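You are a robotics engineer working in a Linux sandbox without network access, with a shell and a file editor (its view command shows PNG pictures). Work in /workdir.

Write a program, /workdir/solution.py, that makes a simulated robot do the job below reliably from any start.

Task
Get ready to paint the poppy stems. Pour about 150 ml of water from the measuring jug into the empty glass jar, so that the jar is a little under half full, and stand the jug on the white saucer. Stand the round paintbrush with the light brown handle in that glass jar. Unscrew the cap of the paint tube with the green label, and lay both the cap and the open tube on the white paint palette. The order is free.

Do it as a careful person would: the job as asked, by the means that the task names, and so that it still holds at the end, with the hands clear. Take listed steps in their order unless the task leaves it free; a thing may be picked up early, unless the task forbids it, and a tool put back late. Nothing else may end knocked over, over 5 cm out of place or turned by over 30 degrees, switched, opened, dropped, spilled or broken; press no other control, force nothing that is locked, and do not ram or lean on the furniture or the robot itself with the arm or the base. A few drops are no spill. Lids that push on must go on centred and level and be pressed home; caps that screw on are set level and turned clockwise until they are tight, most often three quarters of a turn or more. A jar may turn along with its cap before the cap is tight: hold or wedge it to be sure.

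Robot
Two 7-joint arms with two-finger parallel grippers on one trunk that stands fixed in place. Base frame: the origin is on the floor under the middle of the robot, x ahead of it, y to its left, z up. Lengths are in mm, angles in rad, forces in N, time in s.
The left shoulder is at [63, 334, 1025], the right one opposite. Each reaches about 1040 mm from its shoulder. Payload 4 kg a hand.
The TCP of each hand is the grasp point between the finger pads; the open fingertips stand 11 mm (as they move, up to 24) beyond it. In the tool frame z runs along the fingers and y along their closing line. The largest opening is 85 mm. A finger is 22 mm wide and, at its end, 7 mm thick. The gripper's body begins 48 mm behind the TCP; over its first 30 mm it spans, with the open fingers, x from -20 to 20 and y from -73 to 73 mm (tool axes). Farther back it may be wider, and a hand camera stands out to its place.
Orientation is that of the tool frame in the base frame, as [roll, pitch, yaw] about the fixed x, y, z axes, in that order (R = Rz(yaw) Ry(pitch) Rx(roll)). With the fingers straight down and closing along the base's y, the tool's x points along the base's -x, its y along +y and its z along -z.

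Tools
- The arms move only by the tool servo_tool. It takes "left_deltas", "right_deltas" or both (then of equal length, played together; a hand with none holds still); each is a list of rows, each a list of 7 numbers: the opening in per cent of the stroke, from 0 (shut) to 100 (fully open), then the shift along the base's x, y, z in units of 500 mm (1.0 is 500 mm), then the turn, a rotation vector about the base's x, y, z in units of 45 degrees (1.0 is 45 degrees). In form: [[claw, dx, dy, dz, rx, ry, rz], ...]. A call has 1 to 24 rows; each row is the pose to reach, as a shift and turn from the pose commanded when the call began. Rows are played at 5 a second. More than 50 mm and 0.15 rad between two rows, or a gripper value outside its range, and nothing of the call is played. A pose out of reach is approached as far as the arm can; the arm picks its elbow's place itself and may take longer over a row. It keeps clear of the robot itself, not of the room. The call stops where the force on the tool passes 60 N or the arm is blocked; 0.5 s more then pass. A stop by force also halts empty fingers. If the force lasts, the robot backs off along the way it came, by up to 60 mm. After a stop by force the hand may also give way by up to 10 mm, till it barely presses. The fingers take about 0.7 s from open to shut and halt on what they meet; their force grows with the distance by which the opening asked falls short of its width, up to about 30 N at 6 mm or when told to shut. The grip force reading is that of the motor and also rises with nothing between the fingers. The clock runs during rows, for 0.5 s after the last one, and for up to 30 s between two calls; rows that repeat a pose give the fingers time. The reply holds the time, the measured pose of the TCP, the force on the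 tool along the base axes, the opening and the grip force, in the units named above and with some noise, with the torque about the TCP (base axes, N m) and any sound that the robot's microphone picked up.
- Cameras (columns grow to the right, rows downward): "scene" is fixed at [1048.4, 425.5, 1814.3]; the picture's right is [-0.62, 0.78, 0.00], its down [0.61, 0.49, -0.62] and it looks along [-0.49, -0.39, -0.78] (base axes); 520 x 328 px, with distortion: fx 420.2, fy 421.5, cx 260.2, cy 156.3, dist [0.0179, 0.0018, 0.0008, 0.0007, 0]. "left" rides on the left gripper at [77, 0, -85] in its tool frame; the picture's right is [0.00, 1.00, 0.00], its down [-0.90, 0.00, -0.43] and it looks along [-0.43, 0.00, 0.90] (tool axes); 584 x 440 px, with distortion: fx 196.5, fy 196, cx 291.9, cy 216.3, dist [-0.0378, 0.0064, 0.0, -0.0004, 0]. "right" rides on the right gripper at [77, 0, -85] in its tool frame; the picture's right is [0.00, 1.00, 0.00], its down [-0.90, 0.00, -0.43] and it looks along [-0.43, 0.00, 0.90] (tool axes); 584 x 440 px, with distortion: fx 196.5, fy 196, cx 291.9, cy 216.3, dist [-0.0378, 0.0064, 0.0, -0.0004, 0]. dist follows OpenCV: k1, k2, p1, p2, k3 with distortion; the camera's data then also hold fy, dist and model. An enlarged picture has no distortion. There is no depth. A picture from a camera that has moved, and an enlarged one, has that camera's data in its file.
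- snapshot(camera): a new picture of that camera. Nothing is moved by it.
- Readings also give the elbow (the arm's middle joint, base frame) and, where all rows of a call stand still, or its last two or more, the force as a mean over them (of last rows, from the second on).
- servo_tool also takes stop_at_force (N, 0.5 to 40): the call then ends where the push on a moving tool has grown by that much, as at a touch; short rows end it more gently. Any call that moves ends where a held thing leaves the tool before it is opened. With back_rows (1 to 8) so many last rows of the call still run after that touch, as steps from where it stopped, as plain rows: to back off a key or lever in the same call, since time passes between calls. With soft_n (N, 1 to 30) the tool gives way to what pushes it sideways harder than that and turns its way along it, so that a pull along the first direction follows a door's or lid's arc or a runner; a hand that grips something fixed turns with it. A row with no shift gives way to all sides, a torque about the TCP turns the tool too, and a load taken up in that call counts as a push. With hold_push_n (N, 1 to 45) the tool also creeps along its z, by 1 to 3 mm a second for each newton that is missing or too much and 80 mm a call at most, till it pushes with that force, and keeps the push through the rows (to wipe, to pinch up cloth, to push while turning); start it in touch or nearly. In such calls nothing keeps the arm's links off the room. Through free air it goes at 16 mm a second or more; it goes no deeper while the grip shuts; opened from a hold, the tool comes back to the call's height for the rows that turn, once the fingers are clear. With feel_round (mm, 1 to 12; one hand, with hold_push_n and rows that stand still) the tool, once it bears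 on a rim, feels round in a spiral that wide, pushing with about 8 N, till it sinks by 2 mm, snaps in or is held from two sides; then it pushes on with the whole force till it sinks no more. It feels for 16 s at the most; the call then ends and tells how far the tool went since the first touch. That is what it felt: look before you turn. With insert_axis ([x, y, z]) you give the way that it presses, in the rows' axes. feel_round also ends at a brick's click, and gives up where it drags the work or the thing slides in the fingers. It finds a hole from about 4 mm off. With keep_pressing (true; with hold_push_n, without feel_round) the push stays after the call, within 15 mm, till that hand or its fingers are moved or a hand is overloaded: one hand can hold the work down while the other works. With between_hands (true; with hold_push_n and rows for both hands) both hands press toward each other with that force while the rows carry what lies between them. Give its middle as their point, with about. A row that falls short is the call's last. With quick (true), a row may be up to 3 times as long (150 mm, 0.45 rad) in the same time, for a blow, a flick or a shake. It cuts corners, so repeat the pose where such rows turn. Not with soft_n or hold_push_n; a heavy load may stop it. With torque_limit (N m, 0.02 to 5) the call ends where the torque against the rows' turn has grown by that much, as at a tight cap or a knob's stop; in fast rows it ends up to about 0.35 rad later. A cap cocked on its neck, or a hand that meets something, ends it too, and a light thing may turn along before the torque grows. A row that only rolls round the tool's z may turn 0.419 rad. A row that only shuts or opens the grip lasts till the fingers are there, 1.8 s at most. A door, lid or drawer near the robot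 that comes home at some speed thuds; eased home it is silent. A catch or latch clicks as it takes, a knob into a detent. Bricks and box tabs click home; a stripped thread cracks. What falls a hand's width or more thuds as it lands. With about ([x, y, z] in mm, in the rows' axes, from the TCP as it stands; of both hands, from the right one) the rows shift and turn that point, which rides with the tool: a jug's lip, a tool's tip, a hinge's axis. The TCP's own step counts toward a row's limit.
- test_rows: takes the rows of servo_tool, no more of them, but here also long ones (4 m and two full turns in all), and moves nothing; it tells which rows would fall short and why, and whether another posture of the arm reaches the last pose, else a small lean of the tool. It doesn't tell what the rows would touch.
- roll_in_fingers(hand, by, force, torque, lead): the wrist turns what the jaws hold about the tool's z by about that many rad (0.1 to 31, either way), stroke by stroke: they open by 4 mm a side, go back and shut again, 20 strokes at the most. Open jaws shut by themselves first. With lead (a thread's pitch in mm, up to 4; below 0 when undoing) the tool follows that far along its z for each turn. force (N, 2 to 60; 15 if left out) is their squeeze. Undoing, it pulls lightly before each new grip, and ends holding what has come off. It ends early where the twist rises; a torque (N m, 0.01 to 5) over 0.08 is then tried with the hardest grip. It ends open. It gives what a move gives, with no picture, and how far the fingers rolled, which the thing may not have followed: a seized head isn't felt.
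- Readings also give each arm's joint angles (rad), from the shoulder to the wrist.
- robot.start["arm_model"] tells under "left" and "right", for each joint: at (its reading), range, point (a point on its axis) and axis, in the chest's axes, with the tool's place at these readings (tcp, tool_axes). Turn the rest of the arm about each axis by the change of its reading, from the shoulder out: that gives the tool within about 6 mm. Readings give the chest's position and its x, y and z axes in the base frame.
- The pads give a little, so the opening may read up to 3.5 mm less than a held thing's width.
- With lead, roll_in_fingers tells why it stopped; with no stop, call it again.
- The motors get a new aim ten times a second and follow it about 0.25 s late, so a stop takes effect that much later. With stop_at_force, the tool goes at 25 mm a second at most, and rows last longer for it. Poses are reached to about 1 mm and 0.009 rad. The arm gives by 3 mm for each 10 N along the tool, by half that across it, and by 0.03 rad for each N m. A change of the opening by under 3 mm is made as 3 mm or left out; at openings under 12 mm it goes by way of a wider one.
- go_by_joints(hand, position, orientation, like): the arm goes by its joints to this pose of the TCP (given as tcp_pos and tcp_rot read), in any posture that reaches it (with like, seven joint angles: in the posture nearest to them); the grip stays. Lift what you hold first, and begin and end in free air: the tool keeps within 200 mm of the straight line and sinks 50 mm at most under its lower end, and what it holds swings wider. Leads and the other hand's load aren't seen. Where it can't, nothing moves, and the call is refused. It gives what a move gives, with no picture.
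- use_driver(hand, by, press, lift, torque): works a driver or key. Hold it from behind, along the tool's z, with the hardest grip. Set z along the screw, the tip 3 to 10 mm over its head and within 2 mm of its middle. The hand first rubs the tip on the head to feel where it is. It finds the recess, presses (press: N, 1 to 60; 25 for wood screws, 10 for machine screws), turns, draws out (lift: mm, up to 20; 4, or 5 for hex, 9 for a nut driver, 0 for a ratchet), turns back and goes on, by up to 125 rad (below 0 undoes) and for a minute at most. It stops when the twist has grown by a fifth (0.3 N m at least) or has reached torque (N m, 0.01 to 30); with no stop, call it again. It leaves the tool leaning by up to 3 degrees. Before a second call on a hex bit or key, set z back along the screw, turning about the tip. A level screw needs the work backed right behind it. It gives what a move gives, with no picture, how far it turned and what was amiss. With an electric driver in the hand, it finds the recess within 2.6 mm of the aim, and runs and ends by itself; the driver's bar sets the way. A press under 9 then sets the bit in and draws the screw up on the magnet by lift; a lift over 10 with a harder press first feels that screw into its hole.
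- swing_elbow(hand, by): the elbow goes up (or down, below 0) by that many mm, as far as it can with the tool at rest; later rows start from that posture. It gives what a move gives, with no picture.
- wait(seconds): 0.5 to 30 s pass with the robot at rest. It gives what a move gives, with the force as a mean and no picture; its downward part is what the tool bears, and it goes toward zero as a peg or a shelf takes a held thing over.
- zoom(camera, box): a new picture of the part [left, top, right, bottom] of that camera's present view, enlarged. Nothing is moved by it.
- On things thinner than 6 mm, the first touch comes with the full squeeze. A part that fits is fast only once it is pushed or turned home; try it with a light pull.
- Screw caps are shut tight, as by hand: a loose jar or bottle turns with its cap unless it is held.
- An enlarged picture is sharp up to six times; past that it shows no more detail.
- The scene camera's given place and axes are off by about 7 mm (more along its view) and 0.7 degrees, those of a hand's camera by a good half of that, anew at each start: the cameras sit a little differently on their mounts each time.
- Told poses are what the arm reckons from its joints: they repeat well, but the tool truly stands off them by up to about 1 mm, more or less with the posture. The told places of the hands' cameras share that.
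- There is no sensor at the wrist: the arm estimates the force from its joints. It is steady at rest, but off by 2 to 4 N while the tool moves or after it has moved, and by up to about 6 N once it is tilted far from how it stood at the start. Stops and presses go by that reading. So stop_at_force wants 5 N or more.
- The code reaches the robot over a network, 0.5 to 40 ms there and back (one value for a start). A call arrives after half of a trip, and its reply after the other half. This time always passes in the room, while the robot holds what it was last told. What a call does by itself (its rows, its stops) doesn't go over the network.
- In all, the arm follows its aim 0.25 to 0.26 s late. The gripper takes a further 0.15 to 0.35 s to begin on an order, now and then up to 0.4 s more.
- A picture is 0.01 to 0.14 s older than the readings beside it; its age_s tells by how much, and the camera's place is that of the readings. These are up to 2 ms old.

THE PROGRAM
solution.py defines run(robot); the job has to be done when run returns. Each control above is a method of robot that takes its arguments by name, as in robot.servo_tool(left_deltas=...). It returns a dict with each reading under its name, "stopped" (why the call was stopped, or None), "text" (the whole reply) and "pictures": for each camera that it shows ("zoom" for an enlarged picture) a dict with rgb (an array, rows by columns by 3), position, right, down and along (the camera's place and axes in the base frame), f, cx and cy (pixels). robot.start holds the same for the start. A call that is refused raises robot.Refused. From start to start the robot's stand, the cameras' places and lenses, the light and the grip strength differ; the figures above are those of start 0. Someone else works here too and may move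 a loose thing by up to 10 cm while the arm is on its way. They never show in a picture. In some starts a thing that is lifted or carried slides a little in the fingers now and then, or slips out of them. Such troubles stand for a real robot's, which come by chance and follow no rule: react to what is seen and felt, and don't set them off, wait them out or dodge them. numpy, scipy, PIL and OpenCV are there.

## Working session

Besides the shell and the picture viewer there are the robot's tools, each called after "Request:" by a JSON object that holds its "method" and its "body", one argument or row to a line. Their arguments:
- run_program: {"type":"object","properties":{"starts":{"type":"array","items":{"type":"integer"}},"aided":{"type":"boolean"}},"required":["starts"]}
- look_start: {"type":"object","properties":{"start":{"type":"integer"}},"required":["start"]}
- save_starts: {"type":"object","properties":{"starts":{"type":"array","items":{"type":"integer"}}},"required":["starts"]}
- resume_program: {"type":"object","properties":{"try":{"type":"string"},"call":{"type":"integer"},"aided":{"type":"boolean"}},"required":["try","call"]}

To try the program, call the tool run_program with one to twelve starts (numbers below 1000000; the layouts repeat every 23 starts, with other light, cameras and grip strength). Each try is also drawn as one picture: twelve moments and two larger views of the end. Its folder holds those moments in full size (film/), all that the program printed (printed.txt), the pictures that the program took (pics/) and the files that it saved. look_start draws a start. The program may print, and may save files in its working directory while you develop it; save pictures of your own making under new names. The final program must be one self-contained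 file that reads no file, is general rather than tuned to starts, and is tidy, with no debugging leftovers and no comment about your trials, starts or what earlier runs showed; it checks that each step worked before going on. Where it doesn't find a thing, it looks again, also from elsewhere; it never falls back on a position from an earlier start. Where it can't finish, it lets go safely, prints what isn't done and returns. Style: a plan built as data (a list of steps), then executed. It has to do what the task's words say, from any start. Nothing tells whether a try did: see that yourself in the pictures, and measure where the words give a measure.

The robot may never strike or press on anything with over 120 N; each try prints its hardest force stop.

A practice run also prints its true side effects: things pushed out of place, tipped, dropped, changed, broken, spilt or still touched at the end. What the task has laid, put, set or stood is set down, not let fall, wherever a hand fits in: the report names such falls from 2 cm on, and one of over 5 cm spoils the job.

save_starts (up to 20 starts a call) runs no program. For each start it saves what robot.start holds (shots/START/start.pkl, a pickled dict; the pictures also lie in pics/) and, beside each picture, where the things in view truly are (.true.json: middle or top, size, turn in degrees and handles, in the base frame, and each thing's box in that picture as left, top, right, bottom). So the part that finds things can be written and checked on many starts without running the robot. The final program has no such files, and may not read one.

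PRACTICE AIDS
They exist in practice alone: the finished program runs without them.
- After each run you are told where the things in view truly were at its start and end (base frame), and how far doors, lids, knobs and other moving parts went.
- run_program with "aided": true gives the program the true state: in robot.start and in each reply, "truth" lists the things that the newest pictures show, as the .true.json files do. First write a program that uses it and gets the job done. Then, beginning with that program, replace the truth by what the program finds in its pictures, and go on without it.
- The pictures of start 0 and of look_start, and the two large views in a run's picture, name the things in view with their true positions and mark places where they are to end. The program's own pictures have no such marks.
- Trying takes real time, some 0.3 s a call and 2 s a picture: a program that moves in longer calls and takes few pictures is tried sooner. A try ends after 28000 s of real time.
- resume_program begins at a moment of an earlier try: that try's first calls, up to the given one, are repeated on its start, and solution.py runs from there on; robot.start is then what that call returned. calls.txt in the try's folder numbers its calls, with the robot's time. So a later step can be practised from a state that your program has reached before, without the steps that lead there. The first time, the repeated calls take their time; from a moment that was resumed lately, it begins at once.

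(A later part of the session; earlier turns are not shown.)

```bash
cd /workdir && cat src/a_*.py src/b_*.py src/c_*.py
```

```text
"""Get ready to paint: fill the jar, stand the jug and the brush, open the green tube.

Lengths are in mm, angles in degrees (joint angles in rad), volumes in ml.
A pose is a 4 x 4 matrix; unless said otherwise it is given in the base frame.
"""
from contextlib import suppress
from dataclasses import dataclass

import cv2
import numpy as np
from scipy.optimize import brentq, least_squares
from scipy.spatial.transform import Rotation


class Failed(Exception):
    """A step did not work; the text says what was seen or felt."""


# ---------------------------------------------------------------- geometry

X, Y, Z = np.eye(3)


def unit(v):
    return np.asarray(v, float) / np.linalg.norm(v)


def heading(angle):
    a = np.radians(angle)
    return np.stack([np.cos(a), np.sin(a), 0 * a], -1)


def azimuth(v):
    return np.degrees(np.arctan2(v[1], v[0]))


def pose(position=(0, 0, 0), axes=np.eye(3)):
    position, axes = np.asarray(position, float), np.asarray(axes, float)
    out = np.zeros(np.broadcast_shapes(position.shape[:-1], axes.shape[:-2]) + (4, 4))
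    out[..., :3, :3], out[..., :3, 3], out[..., 3, 3] = axes, position, 1
    return out


def turn(vector):
    return pose(axes=Rotation.from_rotvec(vector, degrees=True).as_matrix())


def nudge(change):
    """The pose for a shift (three numbers) and a turn (three more)."""
    return pose(change[..., :3]) @ turn(change[..., 3:6])


def frame(position, z, x):
    """The pose with this z axis whose x axis points as nearly as it can along x."""
    z = unit(z)
    x = unit(x - z * np.dot(x, z))
    return pose(position, np.column_stack([x, np.cross(z, x), z]))


def place(p):
    return p[..., :3, 3]


def yaw(p):
    return azimuth(p[:3, 0])


def levelled(p, height):
    """The pose brought to this height, with its z axis upright."""
    return pose(np.r_[place(p)[:2], height]) @ turn(yaw(p) * Z)


def carry(p, points):
    return np.asarray(points, float) @ np.swapaxes(p[..., :3, :3], -1, -2) + (
        place(p)[..., None, :] if p.ndim > 2 else place(p))


def difference(a, b):
    """The shift and the rotation vector, in base axes, that lead from pose a to pose b."""
    spin = Rotation.from_matrix(b[:3, :3] @ a[:3, :3].T).as_rotvec(degrees=True)
    return place(b) - place(a), spin


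def apart(a, b):
    """The horizontal distance between two points."""
    return float(np.hypot(*(np.asarray(a) - b)[:2]))


def hand_down(position, camera_side, lean=0, toward=0):
    """A tool pose with the fingers down, or leaning so that they point toward an azimuth."""
    down = frame((0, 0, 0), -Z, heading(camera_side))
    return pose(position) @ turn(lean * heading(toward - 90)) @ down


inverse = np.linalg.inv


# ---------------------------------------------------------------- pictures

# The channels of View.image (lighter, redder, yellower) are logarithms of the colours,
# so their differences don't depend on light or colour cast.
CHANNELS = np.array([[1 / 3, 1 / 3, 1 / 3], [1, -1, 0], [0.5, 0.5, -1]], np.float32)


class View:
    """A picture without distortion, and the pose of the hand whose camera took it."""

    def __init__(self, picture, tool, mount_error):
        colours = np.log(picture["rgb"].astype(np.float32) + 12) @ CHANNELS.T
        self.image = cv2.GaussianBlur(colours, (0, 0), 1.0)
        self.focal, self.centre = picture["f"], np.array([picture["cx"], picture["cy"]])
        axes = np.column_stack([picture[k] for k in ("right", "down", "along")])
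        self.tool, self.mount = tool, inverse(tool) @ pose(picture["position"], axes)
        self.correct(mount_error)

    def correct(self, mount_error):
        self.camera = self.tool @ self.mount @ nudge(mount_error)

    def project(self, points):
        local = (points - place(self.camera)) @ self.camera[:3, :3]
        return self.centre + self.focal * local[..., :2] / np.maximum(local[..., 2:], 1)

    def rays(self, pixels):
        local = np.c_[(pixels - self.centre) / self.focal, np.ones(len(pixels))]
        return local @ self.camera[:3, :3].T / np.linalg.norm(local, axis=1, keepdims=True)

    def sample(self, points):
        """The colours at a 2-D array of points; NaN where a point is out of the picture."""
        pixels = self.project(points).clip(-9, 9999).astype(np.float32)
        return cv2.remap(self.image, pixels, None, cv2.INTER_LINEAR, borderValue=(np.nan,) * 3)


def grid(centre, half, step):
    """A level square of points; x grows along its rows and y down its columns."""
    steps = np.arange(-half, half, step)
    return centre + steps[None, :, None] * X + steps[:, None, None] * Y


# ---------------------------------------------------------------- what the things look like

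# The colour step (lighter, redder, yellower) from the outside of an edge to its inside.
ANY = (0, 0, 0)
DARK = (-1.0, 0, 0)
WHITE = (0.15, 0, 0)
GREY = (0, 0.05, -0.08)
WATER = (-0.15, -0.08, -0.06)
GREEN = (-0.6, -0.42, 0.42)
BROWN = (-0.33, 0.25, 0.35)
WARM = (-0.7, 0.7, 1.1)


def agreement(across, along, expected):
    """How well the colour steps across and along edges agree with the expected ones: -1 to 1."""
    weights = np.array([1, 2, 2], np.float32)
    across, along, expected = (np.asarray(c, np.float32) * weights for c in (across, along, expected))
    dot = lambda a, b: np.einsum("...k,...k", a, b)
    size, clutter, wanted = (np.sqrt(dot(c, c)) for c in (across, along, expected))
    right = dot(across, expected) / np.maximum(wanted, 1e-6)
    wrong = np.sqrt(abs(size ** 2 - right ** 2))
    coloured = (right - 0.5 * wrong) / (size + 0.25 * wanted + 1e-6)
    plain = (size - clutter) / (size + clutter + 0.04)
    return np.nan_to_num(np.where(wanted > 0, coloured, plain))


def edge(start, end, count, expected=ANY, depth=9):
    """Samples of an edge that has its inside on the left, seen from above, and is so deep."""
    along = unit(np.subtract(end, start))
    return [(p, unit(np.cross(along, Z)), along, expected, depth) for p in np.linspace(start, end, count)]


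def circle(radius, z, count, expected=ANY, depth=9, outward=1):
    return [(radius * h + z * Z, h * outward, np.cross(Z, h), expected, depth)
            for h in heading(np.linspace(0, 360, count, endpoint=False))]


def arc(radius, z, middle, half, count, expected=ANY):
    return [(radius * h + z * Z, h, np.cross(Z, h), expected, 9)
            for h in heading(middle + np.linspace(-half, half, count))]


def moved(samples, by):
    axes = by[:3, :3]
    return [(carry(by, point), axes @ outward, axes @ along, *rest) for point, outward, along, *rest in samples]


def mirrored(samples):
    return samples + moved(samples, np.diag([1, -1, 1, 1]))


class Shape:
    """A thing's edges, in a frame that has z up from its support and x along its length."""

    def __init__(self, samples, marks=(), step=2, turn_step=360, least=0.4, lift=0, distance=310):
        self.points, self.outward, self.along, self.expected, self.depth = map(np.array, zip(*samples, *marks))
        self.marks = slice(-len(marks), None)   # the edges that tell it from things like it
        self.step, self.turn_step = step, turn_step
        self.least = least                      # the score from which it counts as seen
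        self.lift = lift                        # how high above the table it may lie
        self.distance = distance                # from how high above the table it is seen best

    def agreements(self, view, poses, reach=0.0):
        distance = np.linalg.norm(carry(poses[0], self.points[0]) - place(view.camera))
        reach = max(reach, 1.8 * distance / view.focal)
        inside = self.points - self.outward * np.minimum(self.depth, reach)[:, None]
        outside = self.points + self.outward * reach
        sideways = self.along * reach
        a, b, c, d = (view.sample(carry(poses, points))
                      for points in (inside, outside, self.points + sideways, self.points - sideways))
        return agreement(a - b, c - d, self.expected)

    def score(self, view, at):
        """How surely the view shows the shape at this pose; what is out of view counts as 0."""
        agreements = self.agreements(view, at[None])[0]
        return float(min(agreements.mean(), agreements[self.marks].mean()))

    def best(self, view, poses, reach):
        return poses[self.agreements(view, poses, reach).mean(1).argmax()]

    def spread(self, shift, lift=0):
        """Room for a fit of the shape lying level: this far sideways, and a turn to match."""
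        return shift, shift, lift, 0, 0, self.turn_step % 360 * shift / 4


JAR_HEIGHT, JAR_RADIUS = 105, 38
JUG_HEIGHT, JUG_RADIUS, JUG_SPOUT = 145, 59.7, 71
SAUCER_RADIUS, SAUCER_FLOOR, PALETTE_FLOOR = 74.5, 9, 10
TUBE_AXIS, TUBE_CAP = 8, 37.5
BRUSH_AXIS, BRUSH_HALF = 3.5, 82


def jug_inside(height):
    return 47.6 + 0.0615 * height


def jug_rim(angles, expected=ANY):
    radius = lambda a: JUG_RADIUS + np.interp(min(a, 360 - a), [0, 6, 12, 20, 30, 42], [11.3, 10.5, 8.3, 5, 2, 0])
    at = lambda a: radius(a) * heading(a) + JUG_HEIGHT * Z
    return [edge(at(a), at(a + 0.5), 1, expected)[0] for a in angles]


def jug_handle(expected=ANY):
    return mirrored(edge((-63, 10.4, 140), (-90, 10.4, 138), 10, expected)
                    + edge((-94.5, 7, 134), (-94.5, 2, 134), 3, expected))


JUG_RIM = mirrored(jug_rim(np.r_[4:41:4.5, 52:161:12]))


def jug_shape(level):
    return Shape(JUG_RIM + jug_handle() + circle(jug_inside(level), level, 24, WATER),
                 step=2.5, turn_step=10, least=0.25, distance=380)


def jug_from_handle(level):
    """The jug as the hand over its handle sees it: only the far side of the water shows."""
    return Shape(JUG_RIM + arc(jug_inside(level), level, 42, 82, 34, WATER), least=0.35)


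def jug_from(camera):
    """As much of the jug's outline as the camera at this point, on the hand that holds it, sees."""
    radius = lambda z: jug_inside(z) + 2
    middle, half = azimuth(camera), np.degrees(np.arccos(radius(camera[2]) / apart(camera, Z)))
    walls = [(radius(z) * h + z * Z, h, unit(0.0615 * h + Z), ANY, 9)
             for h in heading([middle - half, middle + half]) for z in np.linspace(10, 125, 4)]
    handle = edge((-65, 8.3, 138), (-80, 8.3, 138), 8) + edge((-80, -11, 133), (-65, -11, 133), 8)
    return Shape(arc(radius(0), 1, middle, half, 16) + walls + handle + jug_rim(np.r_[16:43:3, 96:109:6, 162:260:4]))


def saucer_from(camera):
    """The part of the saucer that the jug over it doesn't hide from this point."""
    return Shape(arc(SAUCER_RADIUS, 20, azimuth(camera), 70, 30, WHITE))


def jar_from(camera):
    """The two sides of the jar's rim, which are dark lines when seen at a slant from this point."""
    sides = sum((arc(33.5, JAR_HEIGHT - 1.5, azimuth(camera) + side, 47, 14) for side in (-78, 78)), [])
    return Shape([(point, half * unit(np.cross(along, point - camera)), along, DARK, 0)
                  for point, _, along, *_ in sides for half in (-4.5, 4.5)], least=0.6)


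def brush_from(side):
    """The round brush as it is seen from this side."""
    outline = (edge((36, 3.3, 0), (-27, 3.1, 0), 10, BROWN, 3) + edge((-32, 2.9, 0), (-64, 2.1, 0), 4, ANY, 2)
               + edge((78.4, 0.9, 0), (69.4, 3.1, 0), 4, DARK, 1.5) + edge((64.6, 1.5, 2.5), (64.6, 0.4, 2.5), 2, DARK))
    marks = (edge((-69, 2, 0), (-80, 1.6, 0), 3, BROWN, 1.7) + edge((-28.3, 1, 2.8), (-28.3, 0.3, 2.8), 2, BROWN)
             + edge((-66.1, 0.2, 2), (-66.1, 0.6, 2), 2, BROWN))
    roll = pose(BRUSH_AXIS * Z) @ turn((azimuth(side[1:]) - 90) * X)
    return Shape(moved(mirrored(outline), roll), moved(mirrored(marks), roll), turn_step=3, lift=18)


JUG_TOP = Shape(sum((jug_rim(np.r_[2:360:4], colour) + jug_handle(colour) for colour in (ANY, GREY)), []))
JAR = Shape(circle(35, JAR_HEIGHT, 24, DARK, 1.5) + circle(32, JAR_HEIGHT, 24, DARK, 1.5, -1), distance=360)
SAUCER = Shape(circle(SAUCER_RADIUS, 20, 37, WHITE) + circle(SAUCER_RADIUS, 20, 29) + circle(30.5, 9, 16),
               step=2.5, least=0.35)
TUBE_BODY = edge((27, 8.6, 8), (-36, 12.2, 5), 8) + edge((-38, 9, 5), (-38, 3, 5), 2)
TUBE_BAND = mirrored(edge((-16, 1, 10), (-16, 9, 8), 4, GREEN, 1.5) + edge((-19, 9, 8), (-19, 1, 10), 4, GREEN, 1.5))
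TUBE = Shape(mirrored(TUBE_BODY + edge((41, 6.2, 9), (34, 6.2, 9), 3) + edge((43, 1.5, 10), (43, 4, 10), 2)),
             TUBE_BAND, turn_step=10, least=0.45, lift=18)
OPEN_TUBE = Shape(mirrored(TUBE_BODY + edge((37.5, 3.4, 9), (33, 3.4, 9), 2, depth=3)),
                  TUBE_BAND, turn_step=10, least=0.45, lift=18)
BRUSH = brush_from(Z)
TUBE_END = Shape(moved(circle(6.1, 43, 32), frame(9 * Z, X, Y)))
CAP = Shape(circle(6.1, 10, 32), least=0.52, lift=12, distance=250)
LYING_CAP = Shape(mirrored(edge((5.5, 0.6, 6), (5.5, 5.2, 6), 5) + edge((4.8, 6.1, 6), (-4.8, 6.1, 6), 8)
                           + edge((-5.5, 5.2, 6), (-5.5, 0.6, 6), 5)), turn_step=45, least=0.43, lift=12)
PALETTE_RIM = mirrored(edge((111, 10, 21), (111, 150, 21), 5) + edge((105, 162, 21), (-100, 162, 21), 8)
                       + edge((-116, 145, 21), (-116, 10, 21), 6))
PALETTE_PAINTS = {WARM: [(-41, 138, 8), (-9, 138, 6.5), (29, 138, 6.5), (55, 137, 10.5), (91, 137, 8)],
                  DARK: [(-41, -136, 6), (-10, -133, 9), (24, -142, 5.5), (59, -138, 5), (94, -141, 9)]}
PALETTE = Shape(sum((moved(circle(radius, 13, 6, colour), pose((x, y, 0)))
                     for colour, dabs in PALETTE_PAINTS.items() for x, y, radius in dabs), PALETTE_RIM),
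                step=3, turn_step=2, least=0.35, distance=410)


def search(view, shape, table, keep=4):
    """Rough poses at which the view may show the shape standing on the table."""
    ray = view.rays(np.array(view.image.shape[1::-1])[None] / 2)[0]
    height = view.camera[2, 3] - table
    centre = place(view.camera) + ray * height / max(-ray[2], 0.5)
    margin = int(np.linalg.norm(shape.points[:, :2], axis=1).max() / shape.step) + 2
    half = min(420, 0.65 * height * view.image.shape[1] / view.focal)
    points = grid(np.r_[centre[:2], table + shape.lift / 2], half + margin * shape.step, shape.step)
    layers, responses = {}, {}

    def response(z, expected, depth, direction):
        key = z, expected, depth, direction
        if z not in layers:
            layers[z] = view.sample(points + z * Z)
        if key not in responses:
            shifts = heading(direction + np.array([0, 180, 90, 270])) * [[0.8 if depth else 0], [1], [1], [1]]
            a, b, c, d = (cv2.warpAffine(layers[z], np.c_[np.eye(2), shift[:2]], points.shape[:2])
                          for shift in shifts)
            responses[key] = agreement(a - b, c - d, expected)
        return responses[key]

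    size = len(points) - 2 * margin
    best, best_angle = np.full((size, size), -np.inf, np.float32), np.zeros((size, size))
    for angle in range(0, 360, shape.turn_step):
        total = np.zeros_like(best)
        for point, outward, expected, depth in zip(carry(turn(angle * Z), shape.points),
                                                   shape.outward, shape.expected, shape.depth):
            x, y = margin + np.round(point[:2] / shape.step).astype(int)
            direction = round((azimuth(outward) + angle) / 30) % 12 * 30
            total += response(round(point[2] / 7) * 7, tuple(expected), depth > 0, direction)[y:y + size, x:x + size]
        best_angle[total > best] = angle
        best = np.maximum(best, total)
    found = []
    for _ in range(keep):
        y, x = np.unravel_index(best.argmax(), best.shape)
        found.append(pose(points[y + margin, x + margin]) @ turn(best_angle[y, x] * Z))
        cv2.circle(best, (int(x), int(y)), int(20 / shape.step), -1e9, -1)
    return found


def maximise(objective, spread, rounds=16, tries=300):
    """Cross-entropy search about zero; the objective is told how coarsely to look, in mm."""
    random = np.random.default_rng(0)
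    mean, cover = np.zeros(len(spread)), np.diag(np.square(spread, dtype=float))
    for k in range(rounds):
        changes = random.multivariate_normal(mean, cover, tries, method="eigh")
        elite = changes[np.argsort(-objective(changes, 3 * 0.75 ** k))[:tries // 10]]
        mean, cover = elite.mean(0), 0.4 * cover + 0.6 * np.cov(elite.T)
    return mean


def fit(sightings, guess, spread, about=None, **effort):
    """The pose near the guess at which each (view, shape) agrees best; the spread is in the frame "about"."""
    about = guess if about is None else about
    changed = lambda changes: about @ nudge(changes) @ (inverse(about) @ guess)

    def objective(changes, reach):
        poses = changed(changes)
        return sum(shape.agreements(view, poses, reach).mean(1) for view, shape in sightings)
    return changed(maximise(objective, spread, **effort))


def seen(shape, view, guess, share=1.0):
    """The pose near the guess at which the view shows the shape, or None."""
    found = fit([(view, shape)], guess, shape.spread(4, shape.lift / 4))
    return found if shape.score(view, found) >= shape.least * share else None


def locate(views, shape, table):
    """Candidates for where the shape stands, the likeliest first."""
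    scored = []
    for view in views:
        for guess in search(view, shape, table):
            guess = fit([(view, shape)], guess, shape.spread(3), rounds=7, tries=100)
            if shape.score(view, guess) > shape.least / 2:
                guess = fit([(other, shape) for other in views], guess, shape.spread(3, shape.lift / 3), tries=120)
                scores = sorted(shape.score(other, guess) for other in views)
                scored.append((np.mean(scores[-3:]), guess))
    return sorted(scored, key=lambda pair: -pair[0])


def newcomers(before, after, middle):
    """Places where a small thing may have turned up between two surveys, the likeliest first."""
    points = np.vstack([grid(middle + z * Z, 350, 2) for z in (6, 14, 22)])
    then, now = (np.array([view.sample(points) for view in views]) for views in (before, after))
    change = np.median(np.nan_to_num(np.linalg.norm(now - then, axis=3) * np.exp(now[..., 0])), 0)
    spots = cv2.GaussianBlur(change, (0, 0), 2) - cv2.GaussianBlur(change, (0, 0), 5)
    found = []
    while spots.max() > 5 and len(found) < 5:
        found.append(points[np.unravel_index(spots.argmax(), spots.shape)])
        spots[np.linalg.norm((points - found[-1])[..., :2], axis=2) < 30] = 0
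    return found


# ---------------------------------------------------------------- water

JAR_INSIDE, JAR_FLOOR = 35, 3


def jar_volume(level):
    return max(0.0, np.pi * JAR_INSIDE ** 2 * (level - JAR_FLOOR) / 1000)


def jug_volume(level):
    heights = np.linspace(2.5, level, 50)
    return float(np.mean(np.pi * jug_inside(heights) ** 2) * (level - 2.5) / 1000)


def retained(tilt):
    """How much water the jug holds at this tilt."""
    heights = np.linspace(2.5, JUG_HEIGHT, 200)
    radii = jug_inside(heights)
    shore = np.clip((63 - (JUG_HEIGHT - heights) / np.tan(np.radians(tilt))) / radii, -1, 1)
    areas = radii ** 2 * (np.arccos(shore) - shore * np.sqrt(1 - shore ** 2))
    return float(areas.mean() * (JUG_HEIGHT - 2.5) / 1000)


def tilt_to_retain(volume):
    return brentq(lambda tilt: retained(tilt) - np.clip(volume, 10, 1000), 10, 89)


def level_in_jug(volume):
    return brentq(lambda level: jug_volume(level) - max(volume, 0), 0, JUG_HEIGHT)


def jug_level(view, jug):
    """The water's level in the jug, seen from above; the jug widens toward its rim."""
    disc = Shape(circle(50, 0, 72, WATER))
    tried = jug @ pose([(x, y, z) for z in np.arange(-5, 120, 1.5) for x in (-2, 0, 2) for y in (-2, 0, 2)])
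    found = fit([(view, disc)], disc.best(view, tried, 0.8), disc.spread(0.5, 1.5))
    if disc.score(view, found) < disc.least:
        raise Failed("no water is seen in the jug")
    camera, seeming = view.camera[2, 3] - jug[2, 3], found[2, 3] - jug[2, 3]
    return brentq(lambda h: jug_inside(h) / (camera - h) - 50 / (camera - seeming), -50, 160)


def jar_level(view, jar):
    """The water's level in the jar, seen at a slant, or None.

    It is measured from the rim in the same view, and at the near shore, which alone is not bent by the glass.
    """
    camera = carry(inverse(jar), place(view.camera))
    rim, shore = jar_from(camera), Shape(arc(JAR_INSIDE, 0, azimuth(camera), 48, 33, WATER))
    for spread in (rim.spread(4), rim.spread(3, 3)):
        jar = fit([(view, rim)], jar, spread, rounds=20)
    levels = np.arange(JAR_FLOOR, 90, 0.5)
    scores = shore.agreements(view, jar @ pose(levels[:, None] * Z), 1.2).mean(1)
    scores = np.convolve(scores, np.ones(5) / 5, "same")
    return levels[scores.argmax()] if scores.max() > 0.2 else None
```

```bash
cd /workdir && cat src/d_*.py src/e_*.py src/f_*.py
```

```text
# ---------------------------------------------------------------- camera calibration

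def match_texture(views, centre, step=0.9, patch=13, reach=26):
    """The pixels (marks x views x 2, NaN where unseen) of marks on and near the table top."""
    points = grid(centre, 270, step)
    edge = patch + reach
    maps, valid = [], []
    for view in views:
        grey = view.sample(points)[..., 0]
        seen = np.isfinite(grey)
        grey = np.where(seen, grey, np.nanmedian(grey))
        maps.append(cv2.GaussianBlur(grey, (0, 0), 0.8) - cv2.GaussianBlur(grey, (0, 0), 6))
        valid.append(cv2.erode(seen.astype(np.uint8), np.ones((31, 31))))
    shared = np.pad((np.sum(valid, 0) >= 3)[edge:-edge, edge:-edge], edge)
    marks = []
    for first, own in enumerate(maps):
        corners = cv2.goodFeaturesToTrack(own.clip(-0.15, 0.15), 120, 0.01, 16,
                                          mask=valid[first] * shared, blockSize=11)
        for x, y in [] if corners is None else corners[:, 0].astype(int):
            template = own[y - patch:y + patch + 1, x - patch:x + patch + 1]
            mark = np.full((len(views), 2), np.nan)
            for k, other in enumerate(maps):
                window = other[y - edge:y + edge + 1, x - edge:x + edge + 1]
                shift = peak(cv2.matchTemplate(window, template, cv2.TM_CCOEFF_NORMED))
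                if shift is not None and valid[k][y + int(shift[1]), x + int(shift[0])]:
                    mark[k] = views[k].project(points[y, x] + np.r_[shift * step, 0])
            if np.isfinite(mark[:, 0]).sum() >= 3:
                marks.append(mark)
    return np.array(marks).reshape(-1, len(views), 2)


def peak(match):
    """How far a clear, sharp peak lies from the middle of a correlation map, or None."""
    j, i = np.unravel_index(match.argmax(), match.shape)
    if match[j, i] < 0.8 or min(i, j) == 0 or max(i, j) == len(match) - 1:
        return None
    c = match[j - 1:j + 2, i - 1:i + 2]
    slope = np.array([c[1, 2] - c[1, 0], c[2, 1] - c[0, 1]]) / 2
    twist = (c[0, 0] + c[2, 2] - c[0, 2] - c[2, 0]) / 4
    bend = np.array([[c[1, 0] + c[1, 2] - 2 * c[1, 1], twist],
                     [twist, c[0, 1] + c[2, 1] - 2 * c[1, 1]]])
    if np.linalg.eigvalsh(bend)[1] > -0.01:
        return None
    return np.array([i, j]) - len(match) // 2 - np.linalg.solve(bend, slope)


def triangulate(views, marks):
    """Where the marks are, and by how much their rays miss them."""
    seen = np.isfinite(marks[..., 0])
    rays = np.stack([v.rays(np.nan_to_num(marks[:, k])) for k, v in enumerate(views)], 1)
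    origins = np.array([place(v.camera) for v in views])
    across = (np.eye(3) - rays[..., None] * rays[..., None, :]) * seen[..., None, None]
    points = np.linalg.solve(across.sum(1), np.einsum("nkij,kj->ni", across, origins)[..., None])[..., 0]
    misses = np.einsum("nkij,nkj->nki", across, points[:, None] - origins)
    return points, misses.reshape(len(marks), -1)


def calibrate(views, centre):
    """How the camera that took these views truly sits on its hand, and the table's height."""
    marks = match_texture(views, centre)
    if len(marks) < 30:
        raise Failed("too little of the table is in view")

    def misses(error):
        for view in views:
            view.correct(error)
        return triangulate(views, marks)[1]

    error = np.zeros(6)
    for scale in (4, 2, 1, 0.5, 0.4, 0.4):
        weights = 1 / np.hypot(1, np.linalg.norm(misses(error), axis=1, keepdims=True) / scale) ** 2
        error = least_squares(lambda e: np.r_[(misses(e) * weights).ravel(), e * np.repeat([0.02, 0.1], 3)],
                              error, max_nfev=3).x
    good = np.linalg.norm(misses(error), axis=1) < 1.2
    if good.sum() < 20:
        raise Failed("the views of the table don't agree")
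    heights = np.sort(triangulate(views, marks)[0][good, 2])
    crowd = (abs(heights[:, None] - heights) < 1.5).sum(1)
    lowest = heights[crowd >= crowd.max() / 3][0]
    return error, float(np.median(heights[abs(heights - lowest - 1) < 2.5]))


# ---------------------------------------------------------------- the robot

STROKE = 85          # the largest opening
FINGERTIPS = 23      # beyond the TCP, with the fingers nearly shut
ROW_TIME = 0.2


class Arm:
    """The kinematics of one arm."""

    def __init__(self, start, side):
        model = start["arm_model"][side]
        chest = pose(start["chest position"], np.transpose(start["chest axes"]))
        self.zero, self.limits = np.array(model["at"]), np.array(model["range"])
        self.points = carry(chest, model["point"])
        self.axes = np.array([unit(chest[:3, :3] @ axis) for axis in model["axis"]])
        self.tool = chest @ frame(model["tcp"], model["tool_axes"][2], np.array(model["tool_axes"][0]))
        self.shoulder = self.points[1]

    def forward(self, joints):
        """The tool's pose, and a point and the direction of each joint's axis."""
        total, points, axes = np.eye(4), [], []
        for point, axis, angle in zip(self.points, self.axes, joints - self.zero):
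            points.append(carry(total, point))
            axes.append(total[:3, :3] @ axis)
            spin = cv2.Rodrigues(axis * angle)[0]
            total = total @ pose(point - spin @ point, spin)
        return total @ self.tool, np.array(points), np.array(axes)

    def solve(self, target, like):
        joints = like
        for _ in range(40):
            tool, points, axes = self.forward(joints)
            shift, spin = difference(tool, target)
            error = np.r_[shift / 300, np.radians(spin)]
            jacobian = np.vstack([np.cross(axes, place(tool) - points).T / 300, axes.T])
            back = jacobian.T @ inverse(jacobian @ jacobian.T + 1e-4 * np.eye(6))
            change = back @ error + 0.3 * (np.eye(7) - back @ jacobian) @ (like - joints)
            joints = np.clip(joints + change / max(1, abs(change).max() / 0.4), *self.limits.T)
        return joints if np.linalg.norm(error) < 0.005 else None

    def postures(self, target, now):
        """Joint angles that reach the target, the most comfortable first, with their costs."""
        wrist = place(target) - 310 * target[:3, 2] - self.shoulder
        found = []
        for roll, spin in ((0, 0), (0, 2.4), (1.3, 0), (1.3, 2.4), (1.3, -2.4),
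                           (0, -2.4), (-1.3, 0), (-1.3, -2.4), (-1.3, 2.4)):
            joints = self.solve(target, np.array([-np.radians(azimuth(wrist)), 0.6, 0, 1.2, roll, 1.3, spin]))
            if joints is not None:
                room = np.minimum(joints - self.limits[:, 0], self.limits[:, 1] - joints)
                elbow_out = abs(self.forward(joints)[1][3, 1]) - abs(self.shoulder[1])
                cost = (8 * np.sum(np.maximum(0, 0.5 - room) ** 2) + 0.05 * np.sum((joints - now) ** 2)
                        + 0.5 * joints[2] ** 2 + 0.1 * joints[4] ** 2 + 0.1 * max(0, elbow_out - 95))
                found.append((cost, joints))
        return sorted(found, key=lambda pair: pair[0])


class Link:
    """The robot and its newest readings."""

    def __init__(self, robot):
        self.robot, self.readings = robot, robot.start

    def call(self, name, **arguments):
        try:
            reply = getattr(self.robot, name)(**arguments)
        except self.robot.Refused as refusal:
            raise Failed(f"{name} was refused: {refusal}") from refusal
        if "left_tcp_pos" in reply:
            self.readings = reply
        return reply


class Hand:
    """One arm with its gripper and its camera."""

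    def __init__(self, link, side):
        self.link, self.side = link, side
        self.arm = Arm(link.robot.start, side)
        self.mount_error = np.zeros(6)
        self.lens = View(link.robot.start["pictures"][side], self.pose, self.mount_error)
        self.opening = STROKE
        self.load = None      # the thing that it holds
        self.hold = None      # the pose of that in the tool's frame
        self.taken = None     # that pose when it was taken
        self.width = None     # the gap that it left between the fingers
        self.secure = False   # and whether it is known to sit well

    def reading(self, name):
        return self.link.readings[f"{self.side}_{name}"]

    @property
    def pose(self):
        return pose(self.reading("tcp_pos"), Rotation.from_euler("xyz", self.reading("tcp_rot")).as_matrix())

    @property
    def camera(self):
        return self.pose @ self.lens.mount

    @property
    def gap(self):
        return self.reading("finger_gap")

    @property
    def squeeze(self):
        return self.reading("finger_force")

    def postures(self, target):
        return self.arm.postures(target, np.array(self.reading("joint angles")))

    def servo(self, poses, touch=None, dips=0):
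        """Play one row for each pose, its opening lessened by its dip. Tells whether it ended in a touch."""
        aims = list(zip(poses, np.broadcast_to(self.opening - np.array(dips), len(poses))))
        options = {"stop_at_force": touch} if touch else {}
        origin = self.pose
        while aims:
            part, aims = aims[:24], aims[24:]
            changes = ((opening, *difference(origin, target)) for target, opening in part)
            rows = [np.r_[100 * opening / STROKE, shift / 500, spin / 45].tolist() for opening, shift, spin in changes]
            stopped = self.link.call("servo_tool", **{f"{self.side}_deltas": rows}, **options)["stopped"]
            if stopped and touch and "as much as was asked" in stopped:
                return True
            if stopped:
                raise Failed(stopped.split(";")[0])
            origin = part[-1][0]
        return False

    def move(self, target, speed=150, spin_speed=30, touch=None):
        """Go straight to the target. Tells whether the move ended in a touch."""
        origin = self.pose
        shift, spin = difference(origin, target)
        rows = int(max(np.linalg.norm(shift) / speed, np.linalg.norm(spin) / spin_speed) / ROW_TIME) + 1
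        shares = np.r_[np.arange(1, rows + 1) / rows, 1]
        return self.servo([pose(place(origin) + s * shift) @ turn(s * spin) @ pose(axes=origin[:3, :3])
                           for s in shares], touch)

    def shift(self, by, **options):
        return self.move(pose(by) @ self.pose, **options)

    def swing(self, target):
        """Go to the target by the joints; both ends have to lie in free air."""
        trouble = Failed(f"the {self.side} arm can't reach {place(target).round()}")
        angles = Rotation.from_matrix(target[:3, :3]).as_euler("xyz")
        for _, joints in self.postures(target):
            try:
                reply = self.link.call("go_by_joints", hand=self.side, position=place(target).tolist(),
                                       orientation=angles.tolist(), like=joints.tolist())
            except Failed as refusal:
                trouble = refusal
                continue
            if reply["stopped"]:
                raise Failed(reply["stopped"].split(";")[0])
            return
        raise trouble

    def grip(self, opening):
        self.opening = float(np.clip(opening, 0, STROKE))
        self.servo([self.pose] * 4)

    def pinch(self, width, lightest, firmest):
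        """Close on a soft thing with a light squeeze.

        An opening that stays under the thing's width is followed up with more force, so the
        fingers dip under it only for a moment. Meanwhile the hand sinks by a full millimetre
        in every row, because a row that only shuts would last longer.
        """
        grasp, dip = self.pose, 1.5
        for _ in range(14):
            self.opening = width + 6
            self.servo([pose(4 * Z) @ grasp] * 3)
            self.opening = width
            self.servo([pose(-drop * Z) @ self.pose for drop in (1, 2, 3, 4)], dips=(dip, dip, 0, 0))
            self.opening = self.gap
            if lightest <= self.squeeze <= firmest:
                return
            dip = np.clip(dip + (0.4 if self.squeeze < lightest else -0.4), 1, 3)
        raise Failed(f"no light grip came about: {self.squeeze} N at {self.gap} mm")

    def take(self, thing, hold):
        self.load, self.hold, self.taken, self.width, self.secure = thing, hold, hold, self.gap, True

    def has(self, thing):
        return self.load is thing and self.secure

    def holds(self):
        return self.load is not None and self.gap > max(self.width - 5, self.width / 2) and self.squeeze > 0.9

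    def check_load(self):
        if not self.holds():
            raise Failed(f"the {self.load.name} did not stay in the fingers")

    @property
    def held(self):
        return self.pose @ self.hold

    def follow(self, sightings, spread, slides=(0,), slack=0):
        """See how the load sits between the pads now, and note it if it has moved by more than the slack.

        The fits begin at these slides down the pads.
        """
        self.check_load()
        score = lambda p: np.mean([shape.score(view, p) for view, shape in sightings])
        down = np.cross(self.pose[:3, 1], unit(np.cross(self.pose[:3, 1], Z)))
        found = max((fit(sightings, pose(slide * down) @ self.pose @ self.taken, spread, self.pose @ pose(12 * Z))
                     for slide in slides), key=score)
        if any(shape.score(view, found) < shape.least / 2 for view, shape in sightings):
            self.secure = False
            raise Failed(f"the {self.load.name} is not seen in the fingers")
        points = np.vstack([shape.points for _, shape in sightings])
        shift = np.linalg.norm(carry(found, points) - carry(self.held, points), axis=1).mean()
        if shift > slack and score(found) > score(self.held) + 0.08:
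            self.hold = inverse(self.pose) @ found

    def release(self, opening, support):
        """Let go of the load, which stands on something at this height."""
        self.load.at, self.load = levelled(self.held, support), None
        self.grip(opening)

    def look(self, point=None, span=None):
        """A picture of what lies clear of the fingers, or of a span about a point."""
        size = np.array(self.lens.image.shape[1::-1])
        if point is None:
            corner, extent = size * [0.2, 0], size * [0.6, 0.57]
        else:
            local = carry(inverse(self.camera), point)
            depth = max(local[2], 30)
            extent = size * np.clip(span * self.lens.focal / depth / size[0], 1 / 6, 1)
            corner = np.clip(self.lens.centre + self.lens.focal * local[:2] / depth - extent / 2, 0, size - extent)
        box = np.floor(np.r_[corner, corner + extent]).tolist()
        return View(self.link.call("zoom", camera=self.side, box=box)["pictures"]["zoom"], self.pose, self.mount_error)

    def picture(self, shape, at):
        """A picture of the place where the shape is thought to be."""
        middle = shape.points[:, 2].max() / 2 * Z
        return self.look(carry(at, middle), 3 * np.linalg.norm(shape.points - middle, axis=1).max() + 50)

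    def seen_from(self, at):
        """Where the camera is in the frame of a thing at this pose."""
        return carry(inverse(at), place(self.camera))

    def facing(self, point, distance, camera_side, lean=0, toward=0):
        """The tool's pose that puts the camera at this distance from the point, along the fingers."""
        tool = hand_down((0, 0, 0), camera_side, lean, toward)
        return pose(point - carry(tool, place(self.lens.mount) + distance * Z)) @ tool


# ---------------------------------------------------------------- finding and carrying

DESK_HEIGHT = 750     # only to aim the first pictures; the table's height is then measured
HEADROOM = 215        # the height over the table at which a hand clears everything
# The survey of each hand: (ahead, sideways) of its shoulder, camera side, lean, lean toward.
SURVEYS = {
    "right": [(640, 0, 0, 0, 0), (560, 80, 90, 25, -90), (460, 60, 165, 0, 0),
              (560, 130, -90, 20, -20), (580, 270, 0, 0, 0)],
    "left": [(560, 0, 0, 0, 0), (500, -80, -90, 25, 90), (410, -60, 165, 0, 0), (500, -130, 90, 25, 0)],
}


@dataclass(eq=False)
class Thing:
    name: str
    shape: Shape                  # what it looks like now
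    at: np.ndarray = None         # where it was last seen or let go


class Studio:
    """The two hands, the things of the task, and how much water is where."""

    def __init__(self, robot):
        self.link = Link(robot)
        self.left, self.right = Hand(self.link, "left"), Hand(self.link, "right")
        self.table = DESK_HEIGHT
        self.offset = np.zeros(3)     # of the surveys; it changes if one has to be made from elsewhere
        self.first_views = {}
        self.jug, self.jar = Thing("measuring jug", jug_shape(46)), Thing("glass jar", JAR)
        self.saucer, self.palette = Thing("saucer", SAUCER), Thing("palette", PALETTE)
        self.tube, self.cap = Thing("paint tube", TUBE), Thing("cap", CAP)
        self.brush = Thing("paintbrush", BRUSH)
        self.in_jug, self.in_jar = None, 0.0

    def travel(self, hand, target, hanging=0):
        """Rise, swing over everything and come down to the target."""
        raised = lambda p: pose(max(0, self.table + HEADROOM + hanging - p[2, 3]) * Z) @ p
        shift, spin = difference(hand.pose, target)
        if np.linalg.norm(shift) < 1.5 and np.linalg.norm(spin) < 1:
            return
        if hand.pose[2, 3] < raised(hand.pose)[2, 3] - 5:
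            hand.move(raised(hand.pose))
        hand.swing(raised(target))
        if target[2, 3] < hand.pose[2, 3] - 2:
            hand.move(target, speed=120)

    def rest(self, hand):
        """Take the hand out of the other's way; one that holds the jug is never swung."""
        outward = np.sign(hand.arm.shoulder[1])
        if hand.load is not self.jug:
            self.travel(hand, hand_down(hand.arm.shoulder + (380, 30 + 70 * outward, 75), 60 + 60 * outward))

    def survey(self, hand):
        """Views of this hand's half of the table from several sides, and the middle of that."""
        self.rest(self.left if hand is self.right else self.right)
        views, aims = [], []
        for ahead, sideways, *attitude in SURVEYS[hand.side]:
            aims.append(np.r_[hand.arm.shoulder[:2] + (ahead, sideways), self.table] + self.offset)
            self.travel(hand, hand.facing(aims[-1], 425, *attitude))
            views.append(hand.look())
        return views, np.mean(aims, 0)

    def above(self, hand, point, distance=300):
        """Bring the camera over the point, leaning only as far as the arm's reach demands."""
        outward = azimuth(point - hand.arm.shoulder)
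        for lean in (0, 15, 30, 45):
            target = hand.facing(point, distance, outward, lean, outward)
            if any(cost < 2 for cost, _ in hand.postures(target)):
                break
        self.travel(hand, target)

    def guesses(self, thing, hand):
        """Where to look for a thing: where it was, then round there, then all over the table."""
        def likely(views):
            found = locate(views, thing.shape, self.table)
            return [guess for score, guess in found[:2] if score > thing.shape.least / 2]

        if thing.at is not None:
            yield thing.at
            self.above(hand, place(thing.at), 420)
            yield from likely([hand.look(place(thing.at), 520)])
        yield from likely(self.survey(hand)[0])

    def find(self, thing, hand):
        """Look at the thing from close above, note where it is and return that view."""
        for guess in self.guesses(thing, hand):
            self.above(hand, place(guess), thing.shape.distance)
            view = hand.picture(thing.shape, guess)
            found = seen(thing.shape, view, guess)
            if found is not None:
                thing.at = found
                return view
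        raise Failed(f"the {thing.name} was not found")

    def still_there(self, thing, hand, looks=None, share=0.7, within=5):
        """Whether the hand, from where it is, sees the thing where it was."""
        found = seen(looks or thing.shape, hand.picture(thing.shape, thing.at), thing.at, share)
        return found is not None and apart(place(found), place(thing.at)) < within

    def feel_down(self, hand, thing, grasp, doubt=7):
        """Lower the open fingers round a flat thing, and ease off if they touch its support."""
        target = thing.at @ grasp
        if hand.move(pose(doubt * Z) @ target, speed=25, touch=7):
            raise Failed(f"a finger came down on something beside the {thing.name}")
        if hand.move(pose(-(doubt + 3) * Z) @ target, speed=10, touch=6):
            hand.shift(1.2 * Z)
            thing.at = hand.pose @ inverse(grasp)
        else:
            hand.move(target)

    def reach_for(self, thing, hand, grasp, opening, standoff, looks=None):
        """Bring the open fingers over the thing, make sure that it is still there, and return the grasp."""
        hand.grip(opening)
        target = thing.at @ grasp
        self.travel(hand, pose(standoff * Z) @ target)
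        if not self.still_there(thing, hand, looks):
            raise Failed(f"the {thing.name} is no longer where it was")
        hand.move(pose(35 * Z) @ target, speed=80)
        return target

    def lift(self, hand, thing, height):
        """Take the gripped thing up, and make sure that it came along."""
        hand.take(thing, inverse(hand.pose) @ thing.at)
        hand.shift(height * Z, speed=45)
        hand.check_load()

    def check_let_go(self, thing):
        if thing in (self.left.load, self.right.load):
            raise Failed(f"the {thing.name} is still held")

    def landing(self, thing, at):
        """How a thing that fell from this pose most likely lies."""
        on_saucer = self.saucer.at is not None and apart(place(at), place(self.saucer.at)) < SAUCER_RADIUS
        return levelled(at, self.table + (SAUCER_FLOOR + 3 if on_saucer else thing.shape.lift / 2))

    def recover(self):
        """After a failed step: note what has left the fingers, and open those that are down and hold nothing."""
        for hand in (self.left, self.right):
            thing = hand.load
            if thing is not None and not hand.holds():
                thing.at, hand.load = self.landing(thing, hand.held), None
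            if hand.load is None and hand.pose[2, 3] < self.table + HEADROOM:
                hand.grip(max(hand.opening, hand.gap + 16 * (hand.squeeze > 0.9)))

    def set_down(self, hand, drop, support, opening):
        """Lower the load by about this drop, till it or the fingertips bear on the support; let go and rise."""
        hand.check_load()
        if not hand.shift(-(drop + 12) * Z, speed=12, touch=7):
            raise Failed(f"no support was felt under the {hand.load.name}")
        hand.shift(0.7 * Z)
        hand.release(opening, support)
        hand.shift(80 * Z, speed=80)
```

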